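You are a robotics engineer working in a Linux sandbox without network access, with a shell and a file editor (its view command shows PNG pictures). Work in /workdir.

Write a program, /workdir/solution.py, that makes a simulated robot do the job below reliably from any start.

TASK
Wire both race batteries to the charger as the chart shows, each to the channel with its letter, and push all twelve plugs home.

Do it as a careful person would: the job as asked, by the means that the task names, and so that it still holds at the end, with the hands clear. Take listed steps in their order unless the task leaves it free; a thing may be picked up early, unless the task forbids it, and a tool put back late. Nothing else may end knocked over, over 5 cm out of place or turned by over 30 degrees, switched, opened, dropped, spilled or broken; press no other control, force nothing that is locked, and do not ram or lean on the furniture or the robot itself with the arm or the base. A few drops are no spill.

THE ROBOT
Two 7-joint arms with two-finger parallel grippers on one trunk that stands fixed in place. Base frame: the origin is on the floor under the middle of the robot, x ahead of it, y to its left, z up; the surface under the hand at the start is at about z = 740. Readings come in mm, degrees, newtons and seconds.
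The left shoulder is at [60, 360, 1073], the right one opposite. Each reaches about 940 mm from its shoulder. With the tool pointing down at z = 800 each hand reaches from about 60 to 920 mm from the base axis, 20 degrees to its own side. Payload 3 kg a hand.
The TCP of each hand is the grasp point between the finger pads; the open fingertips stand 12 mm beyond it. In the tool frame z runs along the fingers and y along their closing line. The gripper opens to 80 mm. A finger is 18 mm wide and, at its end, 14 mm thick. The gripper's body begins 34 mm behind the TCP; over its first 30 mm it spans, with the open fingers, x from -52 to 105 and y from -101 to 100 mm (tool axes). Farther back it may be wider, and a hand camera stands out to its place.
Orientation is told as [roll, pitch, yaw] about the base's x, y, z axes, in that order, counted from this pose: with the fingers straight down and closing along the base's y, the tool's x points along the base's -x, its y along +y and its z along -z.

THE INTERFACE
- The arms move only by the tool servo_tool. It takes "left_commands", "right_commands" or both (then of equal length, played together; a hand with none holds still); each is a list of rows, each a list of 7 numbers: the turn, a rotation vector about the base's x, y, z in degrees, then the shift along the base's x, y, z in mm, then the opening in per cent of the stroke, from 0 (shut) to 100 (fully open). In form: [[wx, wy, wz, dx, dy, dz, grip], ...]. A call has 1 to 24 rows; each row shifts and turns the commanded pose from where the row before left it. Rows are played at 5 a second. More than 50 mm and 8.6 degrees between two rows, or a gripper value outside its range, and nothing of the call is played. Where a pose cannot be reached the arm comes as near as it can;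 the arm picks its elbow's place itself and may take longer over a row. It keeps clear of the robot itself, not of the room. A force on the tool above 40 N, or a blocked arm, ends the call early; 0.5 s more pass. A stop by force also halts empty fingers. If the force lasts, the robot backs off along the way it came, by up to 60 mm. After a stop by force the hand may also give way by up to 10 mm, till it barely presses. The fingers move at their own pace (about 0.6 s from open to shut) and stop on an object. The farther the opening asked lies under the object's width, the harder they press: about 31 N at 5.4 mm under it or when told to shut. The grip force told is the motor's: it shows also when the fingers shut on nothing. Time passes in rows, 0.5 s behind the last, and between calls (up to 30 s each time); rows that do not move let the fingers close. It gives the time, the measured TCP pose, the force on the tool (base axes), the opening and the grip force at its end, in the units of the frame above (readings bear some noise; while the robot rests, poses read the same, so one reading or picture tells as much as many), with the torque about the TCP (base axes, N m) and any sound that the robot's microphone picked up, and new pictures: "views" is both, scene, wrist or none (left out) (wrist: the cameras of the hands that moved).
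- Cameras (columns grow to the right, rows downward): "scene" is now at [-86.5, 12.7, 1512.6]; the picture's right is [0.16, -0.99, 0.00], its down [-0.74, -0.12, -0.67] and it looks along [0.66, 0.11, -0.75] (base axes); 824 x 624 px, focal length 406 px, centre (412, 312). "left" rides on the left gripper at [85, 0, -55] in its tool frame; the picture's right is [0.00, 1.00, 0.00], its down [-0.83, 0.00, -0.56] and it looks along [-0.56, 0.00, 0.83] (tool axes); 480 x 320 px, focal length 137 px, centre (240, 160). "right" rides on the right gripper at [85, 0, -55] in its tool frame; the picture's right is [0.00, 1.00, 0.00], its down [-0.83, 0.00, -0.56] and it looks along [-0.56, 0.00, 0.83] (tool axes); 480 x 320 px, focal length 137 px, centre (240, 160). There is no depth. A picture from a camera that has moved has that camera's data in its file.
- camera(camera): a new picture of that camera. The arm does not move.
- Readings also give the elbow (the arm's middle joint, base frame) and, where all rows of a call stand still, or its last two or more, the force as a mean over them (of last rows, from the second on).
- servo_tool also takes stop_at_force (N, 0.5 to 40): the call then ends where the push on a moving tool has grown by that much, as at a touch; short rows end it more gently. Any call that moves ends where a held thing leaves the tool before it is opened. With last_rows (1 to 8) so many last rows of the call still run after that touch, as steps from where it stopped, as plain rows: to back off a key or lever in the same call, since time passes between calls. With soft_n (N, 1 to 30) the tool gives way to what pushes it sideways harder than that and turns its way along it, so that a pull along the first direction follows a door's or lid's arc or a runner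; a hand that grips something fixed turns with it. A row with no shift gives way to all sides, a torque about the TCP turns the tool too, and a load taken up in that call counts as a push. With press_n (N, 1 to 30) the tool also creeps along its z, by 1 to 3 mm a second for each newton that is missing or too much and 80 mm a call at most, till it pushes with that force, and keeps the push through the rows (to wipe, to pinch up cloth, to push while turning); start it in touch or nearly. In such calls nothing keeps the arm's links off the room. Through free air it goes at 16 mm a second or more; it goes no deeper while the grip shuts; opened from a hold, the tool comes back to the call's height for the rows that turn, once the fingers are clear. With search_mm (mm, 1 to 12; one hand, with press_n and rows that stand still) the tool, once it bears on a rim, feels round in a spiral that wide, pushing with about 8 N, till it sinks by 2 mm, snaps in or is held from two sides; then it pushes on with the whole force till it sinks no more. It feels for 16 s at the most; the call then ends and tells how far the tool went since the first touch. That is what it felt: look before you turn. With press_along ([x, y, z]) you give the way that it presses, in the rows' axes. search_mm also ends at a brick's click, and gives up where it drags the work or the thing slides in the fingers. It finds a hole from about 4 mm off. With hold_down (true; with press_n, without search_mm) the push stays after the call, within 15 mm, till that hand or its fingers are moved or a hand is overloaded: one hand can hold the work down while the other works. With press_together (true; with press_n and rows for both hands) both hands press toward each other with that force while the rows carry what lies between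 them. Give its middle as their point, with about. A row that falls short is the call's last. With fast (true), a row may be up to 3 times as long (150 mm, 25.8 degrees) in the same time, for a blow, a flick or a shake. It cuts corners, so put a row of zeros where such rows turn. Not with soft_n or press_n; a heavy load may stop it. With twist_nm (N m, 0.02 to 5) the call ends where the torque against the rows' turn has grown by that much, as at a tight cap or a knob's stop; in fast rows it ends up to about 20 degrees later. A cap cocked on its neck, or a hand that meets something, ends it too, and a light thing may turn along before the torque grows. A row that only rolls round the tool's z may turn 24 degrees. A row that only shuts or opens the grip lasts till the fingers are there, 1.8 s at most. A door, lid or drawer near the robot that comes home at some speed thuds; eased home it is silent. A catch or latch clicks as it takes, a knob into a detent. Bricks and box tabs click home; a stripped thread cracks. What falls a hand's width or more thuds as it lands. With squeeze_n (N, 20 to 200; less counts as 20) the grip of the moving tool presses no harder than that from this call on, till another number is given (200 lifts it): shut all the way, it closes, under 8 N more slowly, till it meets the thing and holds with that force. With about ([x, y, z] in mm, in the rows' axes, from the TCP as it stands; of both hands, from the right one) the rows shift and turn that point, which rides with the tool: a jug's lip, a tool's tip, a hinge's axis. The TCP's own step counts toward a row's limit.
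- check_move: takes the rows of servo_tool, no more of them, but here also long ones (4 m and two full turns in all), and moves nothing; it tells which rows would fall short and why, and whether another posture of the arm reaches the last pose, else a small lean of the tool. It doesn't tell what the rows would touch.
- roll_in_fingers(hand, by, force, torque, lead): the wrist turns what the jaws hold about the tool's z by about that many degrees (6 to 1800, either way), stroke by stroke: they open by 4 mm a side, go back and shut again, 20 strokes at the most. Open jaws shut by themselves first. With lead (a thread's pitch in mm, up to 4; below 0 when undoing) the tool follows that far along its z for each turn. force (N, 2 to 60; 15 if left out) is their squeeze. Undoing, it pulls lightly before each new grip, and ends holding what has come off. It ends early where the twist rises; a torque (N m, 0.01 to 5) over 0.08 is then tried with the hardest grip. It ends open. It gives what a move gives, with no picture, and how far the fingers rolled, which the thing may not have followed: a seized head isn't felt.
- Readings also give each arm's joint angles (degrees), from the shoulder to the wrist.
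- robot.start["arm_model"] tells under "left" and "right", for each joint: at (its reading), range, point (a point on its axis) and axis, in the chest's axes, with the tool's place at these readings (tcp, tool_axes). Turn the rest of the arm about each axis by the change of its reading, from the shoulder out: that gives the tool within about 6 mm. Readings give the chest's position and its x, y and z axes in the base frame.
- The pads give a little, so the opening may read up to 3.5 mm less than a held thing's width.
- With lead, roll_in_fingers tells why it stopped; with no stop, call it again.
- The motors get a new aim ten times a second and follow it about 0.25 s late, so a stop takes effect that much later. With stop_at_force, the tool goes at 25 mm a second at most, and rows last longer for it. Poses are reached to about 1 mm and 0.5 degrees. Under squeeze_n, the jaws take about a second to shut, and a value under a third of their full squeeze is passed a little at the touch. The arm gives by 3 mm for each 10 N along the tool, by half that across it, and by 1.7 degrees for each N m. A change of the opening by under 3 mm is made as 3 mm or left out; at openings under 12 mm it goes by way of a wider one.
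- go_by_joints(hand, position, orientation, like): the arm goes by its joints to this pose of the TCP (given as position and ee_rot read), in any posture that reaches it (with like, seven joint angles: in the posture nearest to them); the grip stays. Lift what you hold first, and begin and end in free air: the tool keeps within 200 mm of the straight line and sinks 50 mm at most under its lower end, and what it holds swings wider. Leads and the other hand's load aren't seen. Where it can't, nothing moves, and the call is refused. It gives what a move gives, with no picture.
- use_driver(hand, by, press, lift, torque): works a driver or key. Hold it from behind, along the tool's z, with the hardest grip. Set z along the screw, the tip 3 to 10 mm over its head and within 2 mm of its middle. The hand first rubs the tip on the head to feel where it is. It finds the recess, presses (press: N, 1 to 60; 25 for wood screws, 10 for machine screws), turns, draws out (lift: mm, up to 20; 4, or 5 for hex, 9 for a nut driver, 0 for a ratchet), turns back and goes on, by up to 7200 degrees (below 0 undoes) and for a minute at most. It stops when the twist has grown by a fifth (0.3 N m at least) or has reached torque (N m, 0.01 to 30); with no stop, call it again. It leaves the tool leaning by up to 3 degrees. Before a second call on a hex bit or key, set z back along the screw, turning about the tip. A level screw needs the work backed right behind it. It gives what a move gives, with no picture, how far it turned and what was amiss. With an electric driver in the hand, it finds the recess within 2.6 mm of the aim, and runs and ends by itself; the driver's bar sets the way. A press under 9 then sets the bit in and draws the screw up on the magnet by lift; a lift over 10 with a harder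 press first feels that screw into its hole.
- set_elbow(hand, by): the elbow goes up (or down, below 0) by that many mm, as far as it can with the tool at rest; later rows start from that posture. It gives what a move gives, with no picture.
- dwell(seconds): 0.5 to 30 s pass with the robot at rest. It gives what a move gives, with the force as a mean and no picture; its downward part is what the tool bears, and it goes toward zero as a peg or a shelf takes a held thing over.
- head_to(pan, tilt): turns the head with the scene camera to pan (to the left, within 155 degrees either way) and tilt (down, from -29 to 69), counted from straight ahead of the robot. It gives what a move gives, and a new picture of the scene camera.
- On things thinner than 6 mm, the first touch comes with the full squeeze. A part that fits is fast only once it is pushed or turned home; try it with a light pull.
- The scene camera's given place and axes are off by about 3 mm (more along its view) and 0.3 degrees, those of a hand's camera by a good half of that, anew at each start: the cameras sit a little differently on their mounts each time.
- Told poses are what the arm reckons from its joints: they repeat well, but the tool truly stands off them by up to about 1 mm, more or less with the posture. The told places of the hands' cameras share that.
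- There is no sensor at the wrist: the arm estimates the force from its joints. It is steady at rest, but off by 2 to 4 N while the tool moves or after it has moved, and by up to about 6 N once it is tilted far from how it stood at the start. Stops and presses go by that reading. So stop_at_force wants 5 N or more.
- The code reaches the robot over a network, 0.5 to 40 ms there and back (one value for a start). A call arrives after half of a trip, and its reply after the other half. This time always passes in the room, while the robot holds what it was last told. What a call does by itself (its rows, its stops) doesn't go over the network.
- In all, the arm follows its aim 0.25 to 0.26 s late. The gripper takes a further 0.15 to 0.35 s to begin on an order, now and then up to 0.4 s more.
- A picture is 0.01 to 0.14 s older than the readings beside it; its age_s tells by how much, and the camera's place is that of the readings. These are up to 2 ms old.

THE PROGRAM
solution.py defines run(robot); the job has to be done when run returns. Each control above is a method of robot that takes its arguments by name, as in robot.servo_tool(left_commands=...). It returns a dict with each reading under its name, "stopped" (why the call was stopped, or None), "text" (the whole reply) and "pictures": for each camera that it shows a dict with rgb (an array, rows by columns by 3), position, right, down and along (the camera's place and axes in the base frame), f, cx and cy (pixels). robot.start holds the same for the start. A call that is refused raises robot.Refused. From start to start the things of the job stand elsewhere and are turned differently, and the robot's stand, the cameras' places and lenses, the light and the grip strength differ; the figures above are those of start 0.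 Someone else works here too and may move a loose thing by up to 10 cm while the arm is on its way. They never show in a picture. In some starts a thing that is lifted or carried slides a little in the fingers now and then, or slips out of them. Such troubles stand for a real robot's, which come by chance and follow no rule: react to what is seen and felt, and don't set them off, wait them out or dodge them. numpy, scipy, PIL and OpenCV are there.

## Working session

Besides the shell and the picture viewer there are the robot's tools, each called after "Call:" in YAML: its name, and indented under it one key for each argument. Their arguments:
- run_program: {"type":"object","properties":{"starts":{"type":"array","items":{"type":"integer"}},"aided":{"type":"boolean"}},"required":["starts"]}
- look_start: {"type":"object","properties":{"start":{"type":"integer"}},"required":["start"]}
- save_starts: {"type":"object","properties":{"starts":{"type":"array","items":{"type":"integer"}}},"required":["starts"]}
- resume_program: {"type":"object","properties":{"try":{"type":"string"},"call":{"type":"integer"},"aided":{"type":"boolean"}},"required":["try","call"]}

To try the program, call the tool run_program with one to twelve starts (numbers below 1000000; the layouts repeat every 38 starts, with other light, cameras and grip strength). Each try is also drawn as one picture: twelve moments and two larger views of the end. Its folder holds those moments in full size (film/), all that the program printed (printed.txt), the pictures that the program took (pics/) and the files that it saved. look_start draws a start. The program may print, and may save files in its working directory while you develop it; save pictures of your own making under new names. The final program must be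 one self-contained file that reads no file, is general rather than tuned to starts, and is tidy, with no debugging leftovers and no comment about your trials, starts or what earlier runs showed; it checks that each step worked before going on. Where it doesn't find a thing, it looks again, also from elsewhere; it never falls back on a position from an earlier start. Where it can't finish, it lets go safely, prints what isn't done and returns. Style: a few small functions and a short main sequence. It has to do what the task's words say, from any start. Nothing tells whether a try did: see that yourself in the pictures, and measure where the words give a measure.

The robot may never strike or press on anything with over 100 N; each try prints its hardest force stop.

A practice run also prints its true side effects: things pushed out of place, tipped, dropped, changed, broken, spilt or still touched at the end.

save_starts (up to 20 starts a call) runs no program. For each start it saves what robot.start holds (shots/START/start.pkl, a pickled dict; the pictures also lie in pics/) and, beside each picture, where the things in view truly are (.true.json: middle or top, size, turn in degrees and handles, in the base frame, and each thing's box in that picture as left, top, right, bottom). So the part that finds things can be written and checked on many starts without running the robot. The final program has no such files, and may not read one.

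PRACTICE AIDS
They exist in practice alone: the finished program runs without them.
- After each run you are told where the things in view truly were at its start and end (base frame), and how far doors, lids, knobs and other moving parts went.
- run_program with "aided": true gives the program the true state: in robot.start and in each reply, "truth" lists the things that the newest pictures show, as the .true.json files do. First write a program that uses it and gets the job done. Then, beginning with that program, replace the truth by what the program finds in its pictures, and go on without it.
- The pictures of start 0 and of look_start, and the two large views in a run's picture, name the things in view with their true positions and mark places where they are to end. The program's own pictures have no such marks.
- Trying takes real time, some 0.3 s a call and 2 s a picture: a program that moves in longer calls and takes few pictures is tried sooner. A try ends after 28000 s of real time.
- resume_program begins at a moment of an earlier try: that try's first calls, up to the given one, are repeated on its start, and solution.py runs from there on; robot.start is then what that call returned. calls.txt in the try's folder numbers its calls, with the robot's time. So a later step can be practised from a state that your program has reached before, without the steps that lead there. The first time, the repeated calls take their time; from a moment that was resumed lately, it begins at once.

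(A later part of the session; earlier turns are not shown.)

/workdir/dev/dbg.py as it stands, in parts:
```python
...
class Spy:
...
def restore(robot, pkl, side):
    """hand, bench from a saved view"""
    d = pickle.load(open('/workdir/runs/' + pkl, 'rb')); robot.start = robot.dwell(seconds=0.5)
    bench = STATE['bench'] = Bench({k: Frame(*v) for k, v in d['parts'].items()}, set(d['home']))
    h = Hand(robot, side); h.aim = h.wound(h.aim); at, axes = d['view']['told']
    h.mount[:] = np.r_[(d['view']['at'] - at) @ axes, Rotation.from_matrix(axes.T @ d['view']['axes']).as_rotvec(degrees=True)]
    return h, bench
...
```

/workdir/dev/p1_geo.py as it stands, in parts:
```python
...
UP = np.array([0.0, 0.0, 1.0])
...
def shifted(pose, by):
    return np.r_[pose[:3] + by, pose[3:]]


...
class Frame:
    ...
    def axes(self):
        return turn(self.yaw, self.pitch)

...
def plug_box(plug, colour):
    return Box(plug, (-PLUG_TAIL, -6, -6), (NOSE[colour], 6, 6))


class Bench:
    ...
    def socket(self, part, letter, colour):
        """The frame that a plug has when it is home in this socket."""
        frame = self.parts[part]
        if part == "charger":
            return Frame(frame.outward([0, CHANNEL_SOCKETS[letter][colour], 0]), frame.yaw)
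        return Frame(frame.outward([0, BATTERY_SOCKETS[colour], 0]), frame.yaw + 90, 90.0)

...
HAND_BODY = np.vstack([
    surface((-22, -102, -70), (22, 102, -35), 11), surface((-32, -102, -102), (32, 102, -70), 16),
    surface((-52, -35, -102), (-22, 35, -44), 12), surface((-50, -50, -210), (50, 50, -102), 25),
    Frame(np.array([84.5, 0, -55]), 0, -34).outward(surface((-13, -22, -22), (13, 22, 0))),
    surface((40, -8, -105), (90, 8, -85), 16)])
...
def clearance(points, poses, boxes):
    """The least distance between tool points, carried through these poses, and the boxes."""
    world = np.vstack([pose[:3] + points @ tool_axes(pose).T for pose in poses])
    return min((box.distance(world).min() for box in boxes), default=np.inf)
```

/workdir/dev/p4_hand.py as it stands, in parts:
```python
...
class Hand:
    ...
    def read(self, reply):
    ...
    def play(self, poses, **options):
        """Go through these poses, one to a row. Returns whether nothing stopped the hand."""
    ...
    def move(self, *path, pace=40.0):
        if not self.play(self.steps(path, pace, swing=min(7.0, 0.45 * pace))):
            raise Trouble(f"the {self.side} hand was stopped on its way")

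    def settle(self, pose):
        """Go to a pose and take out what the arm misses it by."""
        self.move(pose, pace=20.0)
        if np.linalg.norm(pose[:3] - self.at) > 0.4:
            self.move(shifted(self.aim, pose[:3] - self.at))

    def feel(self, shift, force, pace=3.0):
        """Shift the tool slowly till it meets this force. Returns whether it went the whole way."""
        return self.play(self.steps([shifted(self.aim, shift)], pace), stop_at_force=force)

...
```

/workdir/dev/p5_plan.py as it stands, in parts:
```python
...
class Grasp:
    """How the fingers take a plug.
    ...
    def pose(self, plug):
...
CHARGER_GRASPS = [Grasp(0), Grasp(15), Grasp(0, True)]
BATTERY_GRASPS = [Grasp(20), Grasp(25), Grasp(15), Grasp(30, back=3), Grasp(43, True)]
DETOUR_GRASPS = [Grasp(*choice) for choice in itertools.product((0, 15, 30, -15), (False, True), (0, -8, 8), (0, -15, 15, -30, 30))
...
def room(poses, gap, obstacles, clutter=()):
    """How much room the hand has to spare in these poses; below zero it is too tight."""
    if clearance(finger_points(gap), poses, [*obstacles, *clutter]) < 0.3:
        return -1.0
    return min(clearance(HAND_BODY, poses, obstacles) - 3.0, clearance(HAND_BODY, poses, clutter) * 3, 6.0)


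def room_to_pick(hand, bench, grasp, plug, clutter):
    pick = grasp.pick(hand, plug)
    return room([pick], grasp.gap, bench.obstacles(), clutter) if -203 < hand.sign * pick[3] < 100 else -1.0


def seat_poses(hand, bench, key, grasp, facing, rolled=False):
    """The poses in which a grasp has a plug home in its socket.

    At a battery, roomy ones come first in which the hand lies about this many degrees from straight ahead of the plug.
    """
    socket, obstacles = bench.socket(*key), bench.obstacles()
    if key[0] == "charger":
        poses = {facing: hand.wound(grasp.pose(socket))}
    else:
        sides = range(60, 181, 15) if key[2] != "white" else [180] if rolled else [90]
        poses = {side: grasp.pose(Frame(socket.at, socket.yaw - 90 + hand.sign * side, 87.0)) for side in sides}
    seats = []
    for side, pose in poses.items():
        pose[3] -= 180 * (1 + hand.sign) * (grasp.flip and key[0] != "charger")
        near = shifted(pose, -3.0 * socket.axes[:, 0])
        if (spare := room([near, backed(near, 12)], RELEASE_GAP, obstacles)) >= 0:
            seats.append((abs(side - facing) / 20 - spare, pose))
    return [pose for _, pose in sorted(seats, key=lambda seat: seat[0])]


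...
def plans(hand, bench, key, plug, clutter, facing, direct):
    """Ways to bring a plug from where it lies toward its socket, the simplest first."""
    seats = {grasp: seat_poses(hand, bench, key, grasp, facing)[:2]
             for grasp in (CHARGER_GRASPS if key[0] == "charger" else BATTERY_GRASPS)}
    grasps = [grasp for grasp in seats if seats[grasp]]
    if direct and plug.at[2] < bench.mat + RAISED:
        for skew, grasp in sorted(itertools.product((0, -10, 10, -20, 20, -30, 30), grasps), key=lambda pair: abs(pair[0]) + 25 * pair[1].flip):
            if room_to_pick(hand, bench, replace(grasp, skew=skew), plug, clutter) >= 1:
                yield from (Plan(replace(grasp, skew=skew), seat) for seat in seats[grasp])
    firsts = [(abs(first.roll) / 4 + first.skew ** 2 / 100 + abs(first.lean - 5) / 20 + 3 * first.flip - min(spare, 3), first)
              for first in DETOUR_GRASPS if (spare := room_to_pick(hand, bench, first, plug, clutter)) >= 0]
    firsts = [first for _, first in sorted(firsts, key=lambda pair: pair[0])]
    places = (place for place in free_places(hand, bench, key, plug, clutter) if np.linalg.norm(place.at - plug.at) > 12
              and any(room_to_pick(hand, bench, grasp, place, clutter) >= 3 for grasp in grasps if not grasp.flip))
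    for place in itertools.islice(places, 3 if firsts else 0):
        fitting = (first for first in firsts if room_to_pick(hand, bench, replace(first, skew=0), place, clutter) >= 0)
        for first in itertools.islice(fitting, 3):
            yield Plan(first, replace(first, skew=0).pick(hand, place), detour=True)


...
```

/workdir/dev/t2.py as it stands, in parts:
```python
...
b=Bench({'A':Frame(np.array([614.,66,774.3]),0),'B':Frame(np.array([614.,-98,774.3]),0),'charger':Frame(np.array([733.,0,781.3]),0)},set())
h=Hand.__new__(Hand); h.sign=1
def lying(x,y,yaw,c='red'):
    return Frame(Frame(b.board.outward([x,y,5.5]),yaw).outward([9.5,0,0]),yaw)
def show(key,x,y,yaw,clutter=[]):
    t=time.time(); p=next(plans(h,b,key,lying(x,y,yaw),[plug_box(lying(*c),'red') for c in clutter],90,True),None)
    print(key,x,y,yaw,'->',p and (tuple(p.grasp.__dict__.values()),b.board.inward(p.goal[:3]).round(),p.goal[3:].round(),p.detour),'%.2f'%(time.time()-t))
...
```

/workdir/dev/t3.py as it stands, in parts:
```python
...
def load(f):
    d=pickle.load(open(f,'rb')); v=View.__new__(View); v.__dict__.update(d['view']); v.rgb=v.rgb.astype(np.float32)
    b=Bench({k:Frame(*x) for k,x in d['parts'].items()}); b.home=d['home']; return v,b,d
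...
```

View /workdir/v/a.png

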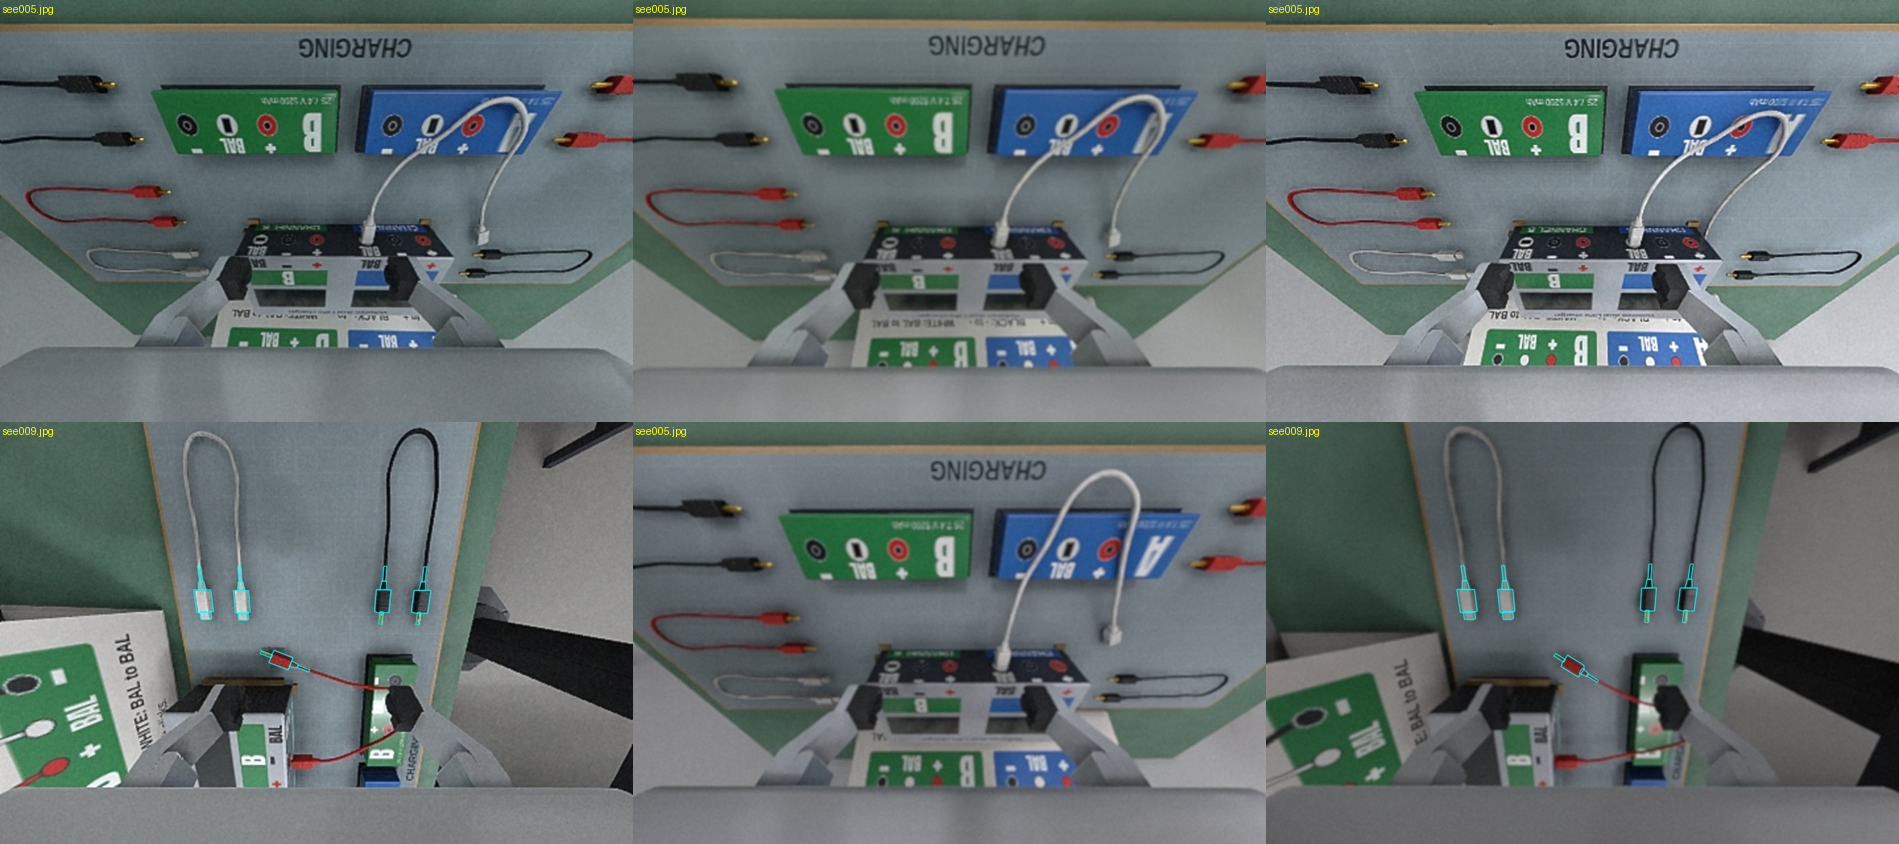

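```bash
cd /workdir; cat dev/off.py dev/t2.py | head -70; python3 - <<'E'
import pickle,glob,numpy as np
for f in sorted(glob.glob('runs/031_start5/see*.pkl')):
    d=pickle.load(open(f,'rb'))
    print(f[-7:-4],[(t['centre'],t['tilt']) for t in d['all'] if t['name']=='white plug' and t['centre'][2]>783],end=';')
print({t['name'] for t in d['all']})
E
ls runs/031_start5/film | tail -3
```

```text
import sys,json,glob,pickle,time,types,os
import numpy as np
from PIL import Image
np.set_printoptions(suppress=True,precision=1,linewidth=200)
DEBUG=[]; OPT={}
for f in sorted(glob.glob('/workdir/dev/p[1-3]*.py')): exec(compile(open(f).read(),f,'exec'))
CAMAX=np.stack([[0,1,0],[-.8278,0,-.561],[-.561,0,.8278]],1)
def vload(path,gap=80,mount=None):
    c=json.load(open(path.replace('.png','.json'))); c['rgb']=np.array(Image.open(path).convert('RGB'))
    if 'scene' in path: return View(c)
    ax=np.stack([c['right'],c['down'],c['along']],1)@CAMAX.T
    return View(c,types.SimpleNamespace(at=np.array(c['position'])-ax@[85,0,-55],axes=ax,gap=gap,mount=np.zeros(6) if mount is None else mount))
def dump():
    for d in DEBUG: print('  ',*d)
    DEBUG.clear()
def draw(view,plugs,s=2):
    im=cv2.resize(view.rgb.astype('u1'),None,fx=s,fy=s,interpolation=cv2.INTER_CUBIC)
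    for colour,p in plugs:
        for pts in plug_shapes(colour):
            h=cv2.convexHull((((view.pixel(p.outward(pts))+.5)*s-.5)*16).astype(np.int32)); cv2.polylines(im,[h],True,(0,255,255),1,cv2.LINE_AA,4)
    return im
exec(open('/workdir/dev/off.py').read())
for f in ('p4_hand','p5_plan'): exec(open(f'/workdir/dev/{f}.py').read())
b=Bench({'A':Frame(np.array([614.,66,774.3]),0),'B':Frame(np.array([614.,-98,774.3]),0),'charger':Frame(np.array([733.,0,781.3]),0)},set())
h=Hand.__new__(Hand); h.sign=1
def lying(x,y,yaw,c='red'):
    return Frame(Frame(b.board.outward([x,y,5.5]),yaw).outward([9.5,0,0]),yaw)
def show(key,x,y,yaw,clutter=[]):
    t=time.time(); p=next(plans(h,b,key,lying(x,y,yaw),[plug_box(lying(*c),'red') for c in clutter],90,True),None)
    print(key,x,y,yaw,'->',p and (tuple(p.grasp.__dict__.values()),b.board.inward(p.goal[:3]).round(),p.goal[3:].round(),p.detour),'%.2f'%(time.time()-t))
if __name__=='__main__':
  L=[(-112,215,-90),(-70,215,-90),(74,215,-90),(116,215,-90)]; R=[(x,-y,90) for x,y,_ in L]
  b.home|={('charger','A','white')}
  for c in [(7,198,11),(2,187,31),(13,201,10),(-6,203,74),(45,200,25),(20,185,5)]: show(('A','A','white'),*c,L)
  b.home|={('A','A','white'),('charger','A','black')}
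  for c in [(74,204,14),(109,205,8),(10,205,10),(38,143,-4)]: show(('A','A','black'),*c,L[:2])
  b.home|={('A','A','black'),('charger','A','red')}
  for c in [(-34,186,18),(-41,199,27),(-20,223,24)]: show(('A','A','red'),*c)
  b.home|={('A','A','red'),('charger','B','red')}; h.sign=-1
  for c in [(23,-193,-9),(17,-192,-10),(-7,-197,-13)]: show(('B','B','red'),*c,R)
  b.home|={('B','B','red'),('charger','B','white')}
  for c in [(60,-207,-12),(70,-191,-8),(10,-205,-10),(140,-170,0)]: show(('B','B','white'),*c,R[:2])
  b.home|={('B','B','white'),('charger','B','black')}
  for c in [(-35,-202,-26),(-31,-184,-10)]: show(('B','B','black'),*c)
001 [];002 [];003 [];004 [];005 [];006 [];007 [([656.0, 40.0, 799.0], 3)];008 [([657.0, 40.0, 787.0], 2)];009 [([657.0, 40.0, 787.0], 2)];010 [([657.0, 40.0, 787.0], 2)];011 [([657.0, 40.0, 787.0], 2)];012 [([657.0, 40.0, 787.0], 2)];013 [([657.0, 40.0, 787.0], 2)];014 [([657.0, 40.0, 787.0], 2)];015 [([658.0, 41.0, 787.0], 2)];016 [([658.0, 42.0, 787.0], 4)];017 [([658.0, 42.0, 787.0], 4)];018 [([660.0, 43.0, 787.0], 13)];019 [([661.0, 45.0, 790.0], 16)];020 [([661.0, 43.0, 789.0], 18)];021 [([661.0, 43.0, 789.0], 18)];022 [([661.0, 43.0, 789.0], 18)];023 [([661.0, 43.0, 789.0], 16)];024 [([661.0, 42.0, 789.0], 15)];025 [([661.0, 42.0, 789.0], 15)];026 [([661.0, 42.0, 789.0], 15)];027 [([661.0, 42.0, 789.0], 16)];028 [([661.0, 42.0, 789.0], 16)];029 [([661.0, 42.0, 789.0], 16)];030 [([661.0, 42.0, 789.0], 16)];031 [([661.0, 42.0, 789.0], 16)];032 [([661.0, 42.0, 789.0], 16)];{'black lead', 'white lead', 'white plug', 'red lead', 'black plug', 'red plug'}
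09_337s.png
10_397s.png
11_482s.png
```

```bash
cd /workdir; python3 - <<'E'
p='dev/p5_plan.py'; s=open(p).read()
s=s.replace("Grasp(30, back=3), Grasp(43, True)]","Grasp(30, back=3)]")
s=s.replace("(0, -10, 10, -20, 20, -30, 30), grasps)","(0, -10, 10, -20, 20), grasps)")
s=s.replace('''        pose[3] -= 180 * (1 + hand.sign) * (grasp.flip and key[0] != "charger")
''','')
open(p,'w').write(s)
E
cat > dev/t4.py <<'E'
src=open('/workdir/dev/t2.py').read().split("if __name__")[0]; exec(src)
L=[(-114,216,-90),(-72,216,-90),(83,216,-90),(125,216,-90)]; R=[(x,-y,90) for x,y,_ in L]
b.home|={('charger','A','white')}
for c in [(16,168,33),(14,142,34),(20,160,25),(10,230,5),(10,222,20),(0,225,-10)]: show(('A','A','white'),*c,L)
b.home|={('A','A','white'),('charger','A','black')}
for c in [(72,211,8),(53,184,16),(14,174,33),(50,230,5),(50,225,20)]: show(('A','A','black'),*c,L[:2])
b.home|={('A','A','black'),('charger','A','red')}
for c in [(-33,209,32),(-41,190,15)]: show(('A','A','red'),*c)
b.home|={('A','A','red'),('charger','B','red')}; h.sign=-1
for c in [(14,-142,-34),(22,-149,-33),(10,-230,-5),(10,-222,-20)]: show(('B','B','red'),*c,R)
b.home|={('B','B','red'),('charger','B','white')}
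for c in [(42,-199,-12),(37,-191,-11),(70,-191,-8)]: show(('B','B','white'),*c,R[:2])
b.home|={('B','B','white'),('charger','B','black')}
for c in [(24,-188,-24),(-31,-184,-10)]: show(('B','B','black'),*c)
E
python3 dev/t4.py | sed 's/array//g; s/False/F/g; s/True/T/g; s/  */ /g'; grep -h "see#6" runs/032_start[358]/printed.txt | grep -o "w [0-9.]* ([-0-9]* 1[0-9]* [0-9]*) h[-0-9]* p[-0-9]* e([^)]*)"
```

```text
('A', 'A', 'white') 16 168 33 -> ((0, F, -8, 0, 0.0), ([ 8., 232., 17.]), ([ 0., 0., -8.]), T) 0.19
('A', 'A', 'white') 14 142 34 -> ((15, F, -8, -15, 0.0), ([ 5., 232., 19.]), ([ 0., -15., -8.]), T) 0.10
('A', 'A', 'white') 20 160 25 -> ((15, F, -8, 0, 0.0), ([ 15., 232., 19.]), ([ 0., -15., -8.]), T) 0.19
('A', 'A', 'white') 10 230 5 -> ((0, F, 0, 0, 0.0), ([-12., 230., 13.]), ([0., 0., 0.]), T) 0.19
('A', 'A', 'white') 10 222 20 -> ((30, F, 0.0, -20, 3), ([-86., 73., 46.]), ([90., 57., 0.]), F) 0.02
('A', 'A', 'white') 0 225 -10 -> ((30, F, 0.0, -10, 3), ([-86., 73., 46.]), ([90., 57., 0.]), F) 0.01
('A', 'A', 'black') 72 211 8 -> ((0, F, -8, 0, 0.0), ([ 58., 232., 17.]), ([ 0., 0., -8.]), T) 0.26
('A', 'A', 'black') 53 184 16 -> ((0, F, -8, 0, 0.0), ([ 48., 232., 17.]), ([ 0., 0., -8.]), T) 0.26
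('A', 'A', 'black') 14 174 33 -> ((0, F, -8, 0, 0.0), ([ 8., 232., 17.]), ([ 0., 0., -8.]), T) 0.26
('A', 'A', 'black') 50 230 5 -> ((20, F, 0.0, 0, 0.0), ([-95., 32., 42.]), ([180., 67., 0.]), F) 0.05
('A', 'A', 'black') 50 225 20 -> ((15, F, 0.0, 0, 0.0), ([-95., 32., 41.]), ([180., 72., 0.]), F) 0.05
('A', 'A', 'red') -33 209 32 -> ((20, F, 0.0, 0, 0.0), ([-86., 105., 42.]), ([90., 67., 0.]), F) 0.11
('A', 'A', 'red') -41 190 15 -> ((20, F, 0.0, 0, 0.0), ([-86., 105., 42.]), ([90., 67., 0.]), F) 0.11
('B', 'B', 'red') 14 -142 -34 -> ((15, F, 8, 15, 0.0), ([ 5., -232., 19.]), ([ 0., -15., 8.]), T) 0.27
('B', 'B', 'red') 22 -149 -33 -> ((15, F, 8, 15, 0.0), ([ 15., -232., 19.]), ([ 0., -15., 8.]), T) 0.25
('B', 'B', 'red') 10 -230 -5 -> ((20, F, 0.0, 0, 0.0), ([-94., -73., 42.]), ([-150., 67., 0.]), F) 0.13
('B', 'B', 'red') 10 -222 -20 -> ((20, F, 0.0, 0, 0.0), ([-94., -73., 42.]), ([-150., 67., 0.]), F) 0.13
('B', 'B', 'white') 42 -199 -12 -> ((25, F, 0.0, 20, 0.0), ([ -86., -109., 42.]), ([-90., 62., 0.]), F) 0.06
('B', 'B', 'white') 37 -191 -11 -> ((20, F, 0.0, 20, 0.0), ([ -86., -109., 42.]), ([-90., 67., 0.]), F) 0.06
('B', 'B', 'white') 70 -191 -8 -> ((0, F, 8, 0, 0.0), ([ 58., -232., 17.]), ([0., 0., 8.]), T) 0.29
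('B', 'B', 'black') 24 -188 -24 -> ((0, F, 8, 0, 0.0), ([ 18., -232., 17.]), ([0., 0., 8.]), T) 0.44
('B', 'B', 'black') -31 -184 -10 -> ((20, F, 0.0, 0, 0.0), ([ -86., -141., 42.]), ([-90., 67., 0.]), F) 0.16
```

```bash
cd /workdir; cat > /tmp/d.py <<'E'
import glob,re,sys
for run in sorted(sum((glob.glob('runs/'+g) for g in sys.argv[1:]),[])):
    L=open(f'{run}/printed.txt').read().splitlines(); prev=None
    for i,l in enumerate(L):
        m=re.search(r"plan \('(\w+)', '(.)', '(\w+)'\) (\(.*?\)) \[(.*?)\] \[(.*?)\] True",l)
        if not m: continue
        c=m.group(3)[0]
        f=lambda l:re.findall(c+r' [\d.]+ \(([^)]*)\) h(-?\d+)',l)
        before=f(L[i+1]); after=next((f(x) for x in L[i+2:] if 'see#' in x and f(x)),None)
        print(run[5:],m.group(1)[0],c,before,m.group(4).replace('False','F').replace('True','T'),'goal',' '.join(m.group(5).split()),'|',m.group(6).split()[0],'->',after)
E
python3 /tmp/d.py '018_*' '019_*' '031_*' | tr -d "'" | cut -c1-150
```

```text
019_start1 A b [(79 199 4, 7)] (0, F, -8, 0, 0.0) goal -73. 212. 17. | -0. -> [(-66 212 5, 42)]
019_start2 B w [(48 -193 6, -11)] (0, F, 8, 0, 0.0) goal -2. -202. 17. | -0. -> [(-1 -199 6, -25)]
019_start2 B w [(-2 -199 6, -26)] (15, F, 8, 0, 0.0) goal -5. -222. 19. | -0. -> [(-1 -217 6, -32)]
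019_start2 B b [(14 -201 3, -31)] (-15, F, 8, 0, 0.0) goal -2. -202. 19. | -0. -> [(11 -199 5, -31)]
019_start2 B b [(12 -198 2, -31)] (-15, F, 8, 0, 0.0) goal -12. -212. 19. | -0. -> [(-1 -211 5, -37)]
019_start2 B b [(-1 -211 3, -38)] (0, F, 8, 0, 0.0) goal -2. -202. 17. | -0. -> None
019_start3 A w [(10 193 9, 21)] (0, F, -8, 0, 0.0) goal -2. 212. 17. | -0. -> [(-1 204 6, 29)]
019_start3 A w [(-1 205 7, 28)] (0, F, -8, 0, 0.0) goal 7. 202. 17. | -0. -> [(10 197 6, 24)]
019_start3 A b [(69 204 5, 14)] (0, F, -8, 0, 0.0) goal -2. 212. 17. | -0. -> [(3 207 5, 21)]
019_start3 A b [(3 207 3, 21)] (15, F, -8, 0, 0.0) goal -15. 212. 19. | -0. -> [(-7 210 5, 24)]
019_start4 B r [(32 -190 4, -6)] (-15, F, 8, -15, 0.0) goal -12. -202. 19. | 1. -> [(9 -203 6, -9)]
019_start4 B r [(-2 -201 12, -28)] (0, F, 8, 0, 0.0) goal -13. -192. 17. | 1. -> [(-9 -192 5, -1)]
019_start4 B b [(-28 -183 6, -18)] (30, F, -8, 0, 0.0) goal -87. -198. 20. | 1. -> [(-73 -200 6, -40)]
019_start5 A b [(-16 158 8, 44)] (15, F, -8, -15, 0.0) goal -5. 202. 19. | -1. -> [(2 199 6, 41)]
019_start5 A b [(2 199 6, 39)] (0, F, -8, 0, 0.0) goal 8. 202. 17. | -1. -> [(9 198 6, 36), (-54 106 6, -97)]
019_start5 A b [(9 198 6, 34)] (-15, F, -8, 0, 0.0) goal -12. 212. 19. | -1. -> [(-9 209 6, 35)]
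019_start6 B w [(42 -196 7, -11)] (0, F, 8, 0, 0.0) goal -2. -202. 17. | 1. -> [(2 -198 6, -23)]
019_start6 B w [(2 -198 7, -24)] (15, F, 8, 0, 0.0) goal -15. -212. 19. | 1. -> [(-9 -206 6, -28)]
019_start6 B w [(-10 -206 6, -29)] (0, F, 8, 0, 0.0) goal -2. -202. 17. | 1. -> [(1 -196 6, -22)]
019_start8 B w [(49 -193 5, -11)] (0, F, 8, 0, 0.0) goal -2. -202. 17. | -1. -> [(0 -200 6, -26)]
019_start8 B w [(0 -200 6, -26)] (15, F, 8, 0, 0.0) goal -15. -212. 19. | -1. -> [(-10 -207 6, -30)]
019_start8 B w [(-11 -207 5, -30)] (0, F, 8, 0, 0.0) goal -2. -202. 17. | -1. -> [(-1 -198 6, -24)]
019_start8 B b [(-29 -206 14, -75)] (-15, F, 8, -15, 0.0) goal -12. -232. 19. | -0. -> [(-34 -211 6, -88)]
019_start8 B b [(-34 -211 9, -86)] (-15, F, 8, 0, 0.0) goal -12. -232. 19. | -0. -> None
```

```bash
cd /workdir; python3 - <<'E'
p='dev/p5_plan.py'; s=open(p).read()
s=s.replace("clearance(HAND_BODY, poses, clutter) * 3, 6.0)","(clearance(HAND_BODY, poses, clutter) + 3.0) * 1.0, 6.0)")
open(p,'w').write(s)
E
cat > dev/t5.py <<'E'
src=open('/workdir/dev/t2.py').read().split("if __name__")[0]; exec(src)
L=[(-114,216,-90),(-72,216,-90),(83,216,-90),(125,216,-90)]
def fmap(key,clutter):
    cl=[plug_box(lying(x,h.sign*y,h.sign*a),'red') for x,y,a in clutter]
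    gs=[g for g in BATTERY_GRASPS if seat_poses(h,b,key,g,90)]; print(key,[g.lean for g in gs])
    for y in range(180,251,10):
        print(y,' '.join(''.join(str(min([abs(s)//10 for s in (0,-10,10,-20,20,-30,30) if any(room_to_pick(h,b,replace(g,skew=s),lying(x,h.sign*y,h.sign*a),cl)>=1 for g in gs)],default='.')) for a in (0,15,30,45)) for x in range(-40,61,20)))
b.home|={('charger','A','white')}; fmap(('A','A','white'),L)
b.home|={('A','A','white'),('charger','A','black')}; fmap(('A','A','black'),L[:2])
b.home|={('charger','B','red')}; h.sign=-1; fmap(('B','B','red'),L)
b.home|={('B','B','red'),('charger','B','white')}; fmap(('B','B','white'),L[:2])
E
python3 dev/t5.py
```

```text
('A', 'A', 'white') [30]
180 .013 0013 12.. 12.. 12.. 2...
190 0013 0013 023. 023. 12.. 2...
200 0013 0013 013. 013. 12.. 23..
210 0013 0013 012. 0123 12.. 23..
220 0013 0013 0023 0023 012. 013.
230 0002 0013 0013 0013 0012 0023
240 0001 0002 0012 0012 0011 0002
250 0001 0001 0002 0002 0000 0002
('A', 'A', 'black') [20, 25, 15, 30]
180 0002 0013 0123 023. 12.. 2...
190 0002 0013 0123 0133 12.. 2...
200 0002 0012 0122 0132 1232 23..
210 0002 0000 0021 0121 1221 2321
220 0002 0000 0000 0010 0110 0110
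230 0001 0000 0000 0000 0000 0000
240 0000 0000 0000 0000 0000 0000
250 0000 0000 0000 0000 0000 0000
('B', 'B', 'red') [20, 25, 15, 30]
180 0002 0013 012. 023. 12.. 2...
190 0002 0013 0123 0133 12.. 2...
200 0002 0012 0122 0132 12.2 23..
210 0002 0001 0021 0121 1231 23..
220 0002 0000 0000 0020 1220 13..
230 0001 0000 0000 0000 0000 0013
240 0000 0000 0000 0000 0000 0013
250 0000 0000 0000 0000 0000 0002
('B', 'B', 'white') [20, 25, 15, 30]
180 0002 0013 012. 023. 12.. 2...
190 0002 0013 0123 013. 12.. 2...
200 0002 0012 0122 0132 12.. 23..
210 0002 0001 0021 0131 12.1 23.1
220 0002 0000 0000 0020 1220 1320
230 0001 0000 0000 0000 0000 0000
240 0000 0000 0000 0000 0000 0000
250 0000 0000 0000 0000 0000 0000
```

```bash
cd /workdir; grep -n "^[0-9]* 2\(7[0-9]\|8[0-9]\)\.[0-9] s" runs/031_start2/calls.txt | cut -d: -f2 | tr '\n' ';'; grep "277.6" runs/031_start2/printed.txt | head -2; cat dev/mk.py; cat dev/e10.py | head -30
```

```text
161 270.0 s servo_tool;162 270.8 s servo_tool;163 270.8 s camera;164 273.1 s servo_tool;165 277.6 s servo_tool;166 277.7 s camera;167 278.4 s servo_tool;168 279.5 s servo_tool;169 279.5 s camera;170 280.2 s servo_tool;171 280.9 s servo_tool;172 283.1 s servo_tool;173 288.6 s servo_tool;174 288.6 s camera;175 289.3 s servo_tool;  ! right 277.6 heard None row 3 (right hand): it sank and bears again, or is held from two sides; th [ 692.5 -143.4  787.9] [-2.4  2.2 -0.8]
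   searched 277.6 depth 1.0 [-7.  -2.1  0.2] [-0.8  0.1  0. ]
"""python3 dev/mk.py exp.py : library + an experiment's run()"""
import sys,glob
src=''.join(open(f).read() for f in sorted(glob.glob('/workdir/dev/p[1-9]_*.py')))+open('/workdir/dev/dbg.py').read()+'OPTIONS=[]\n'+open(sys.argv[1]).read()+'\n_r=run\ndef run(robot):\n    _r(robot)\n'
compile(src,'solution.py','exec'); open('/workdir/solution.py','w').write(src)
def run(robot):
    robot=Spy(robot); h,b=restore(robot,'019_start7/see005.pkl','left'); key=('A','A','white'); h.grip=0
    s=b.socket(*key); g=Grasp(28,back=3); T=lambda: truth(robot,'left','white plug')[1:]
    print('closed',h.at,T())
    h.jaws(15); print('open',h.gap,T()); h.jaws(0); print('again',h.gap,T())
    h.move(shifted(h.aim,70*UP),pace=25.)
    seat=g.pose(Frame(s.at,s.yaw,87.0))
    h.move(shifted(seat,60*UP),pace=25.); h.settle(shifted(seat,14*UP)); print('before',T(),s.at)
    rest=h.force; h.feel(-8*UP,9.,pace=1.2); print('entered',h.at-seat[:3])
    r=robot.servo_tool(**h.commands([h.aim]*3),press_n=9.,press_along=[0.,0.,-1.],search_mm=5.); h.read(r); h.resync(); print(h.clock,r['stopped'],h.at-seat[:3],h.force-rest,T())
    for k in range(6):
        h.play([shifted(h.aim,-1.5*UP)]); print('step',h.at-seat[:3],h.force-rest,h.clicked)
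        if (h.force-rest)[2]>10 or h.at[2]-seat[2]<4.5: break
    h.resync(); h.move(h.aim); at=h.at-seat[:3]; h.jaws(19); print('released',T())
    seat2=Grasp(40).pose(Frame(s.at,s.yaw,90.0)); h.settle(shifted(seat2,at*[0,0,1])); print('steeper',T()); h.jaws(0); print('closed',h.gap,T())
    for k in range(8):
        h.play([shifted(h.aim,-1.5*UP)]); print('step',h.at-seat2[:3],h.force-rest,h.clicked)
        if (h.force-rest)[2]>27 or h.clicked: break
```

```bash
cd /workdir; cat > dev/e11.py <<'E'
def run(robot):
    robot=Spy(robot); h,b=restore(robot,'031_start2/see035.pkl','right'); h.grip=0
    key=('charger','B','white'); s=b.socket(*key); seat=Grasp(0).pose(s); axis=s.axes[:,0]; side=s.axes[:,1]
    off=lambda:(h.at-seat[:3]).round(1)
    print('now',off(),h.force)
    rest=None
    for dy,dz in [(-1.5,0.),(-1.5,1.),(-1.5,-1.),(-2.7,0),(-0.5,1.),(-2.7,1),(-2.7,-1)]:
        h.move(shifted(h.aim,-(5+off()[0]+8)*axis),pace=3.)
        h.settle(shifted(seat,-12*axis+dy*side+dz*UP)); rest=h.force
        h.feel(9*axis,9.,pace=1.2); a=off(); f=h.force-rest
        base=h.aim; wig=[shifted(base,0.7*(np.cos(t)*side+np.sin(t)*UP)) for t in np.arange(12)*np.pi/3]
        h.play(wig+[base],press_n=10.,press_along=[float(v) for v in axis])
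        print((dy,dz),'touch',a,f,'wiggled',off(),h.force-rest,h.clicked)
        if h.clicked: break
E
python3 dev/mk.py dev/e11.py
```

```text
(no output)
```

Call:
resume_program:
  try: "031_start2"
  call: 165
  aided: true

```text
start 2: the program ran to its end; ended at 333 s after 36 calls; force stops 0; side effects: duo balance lead b x is still touched; picture: runs/033_start2/film.png
truly, at the start (base frame, mm): red lead middle [589.0, 257.0, 752.0]; red plug middle [568.0, 163.0, 754.0], turned 180.0 degrees; red plug middle [610.0, 163.0, 754.0], turned 180.0 degrees; white lead middle [687.0, 257.0, 752.0]; white plug middle [666.0, 166.0, 754.0], turned 180.0 degrees; white plug middle [708.0, 166.0, 754.0], turned 180.0 degrees; black lead middle [785.0, 256.0, 752.0]; black plug middle [764.0, 163.0, 754.0], turned 180.0 degrees; black plug middle [806.0, 163.0, 754.0], turned 180.0 degrees; black lead middle [588.0, -360.0, 752.0]; black plug middle [567.0, -266.0, 754.0], turned 0.0 degrees; black plug middle [609.0, -266.0, 754.0], turned 0.0 degrees; red lead middle [686.0, -360.0, 752.0]; red plug middle [665.0, -266.0, 754.0], turned 0.0 degrees; red plug middle [707.0, -266.0, 754.0], turned 0.0 degrees; white lead middle [784.0, -360.0, 752.0]
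truly, at the end (base frame, mm): red lead middle [589.0, 257.0, 752.0]; red plug middle [570.0, 163.0, 754.0], turned -180.0 degrees; red plug middle [611.0, 164.0, 754.0], turned 180.0 degrees; white lead middle [689.0, 258.0, 752.0]; white plug middle [667.0, 167.0, 754.0], turned -180.0 degrees; white plug middle [709.0, 167.0, 754.0], turned -179.0 degrees; black lead middle [787.0, 258.0, 752.0]; black plug middle [766.0, 164.0, 754.0], turned -179.0 degrees; black plug middle [807.0, 164.0, 754.0], turned 180.0 degrees; black lead middle [588.0, -361.0, 752.0]; black plug middle [569.0, -269.0, 754.0], turned -4.0 degrees; black plug middle [610.0, -266.0, 754.0], turned 0.0 degrees; red lead middle [561.0, -99.0, 741.0]; red plug middle [705.0, -79.0, 781.0], turned -90.0 degrees; red plug middle [501.0, -107.0, 612.0], turned 177.0 degrees; white lead middle [617.0, -191.0, 767.0]
now [-7.6 -2.2  0.7] [-2.4  2.5 -0.9]
(-1.5, 0.0) touch [-9.6 -1.4  0.2] [-1.6 -1.7  0.3] wiggled [-5.  -1.3  0.2] [-10.2  -2.2   3.6] False
(-1.5, 1.0) touch [-7.3 -1.3  0.3] [-3.2 -0.9 -0.4] wiggled [-4.5 -1.3  0. ] [-10.4  -2.6   1.4] False
(-1.5, -1.0) touch [-9.4 -1.5 -0.1] [-1.8 -0.1  2.1] wiggled [-4.6 -1.2  0. ] [-10.9  -0.2   4.9] False
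(-2.7, 0) touch [-7.9 -1.9  0. ] [-3.8 -1.3  0. ] wiggled [-4.9 -1.6  0.1] [-10.2  -0.4   1. ] False
(-0.5, 1.0) touch [-7.8 -0.7  0.1] [-2.4  0.1  1. ] wiggled [-4.8 -1.   0.2] [-10.3  -0.7   2.7] False
(-2.7, 1) touch [-8.3 -3.   2.3] [-0.4 -0.4  0.5] wiggled [-4.2 -1.4  0.1] [-14.2  -0.3   1.8] False
(-2.7, -1) touch [-7.6 -2.1 -0.3] [-3.9  0.1  1. ] wiggled [-4.6 -1.6  0. ] [-9.1  0.9  1.7] False
```

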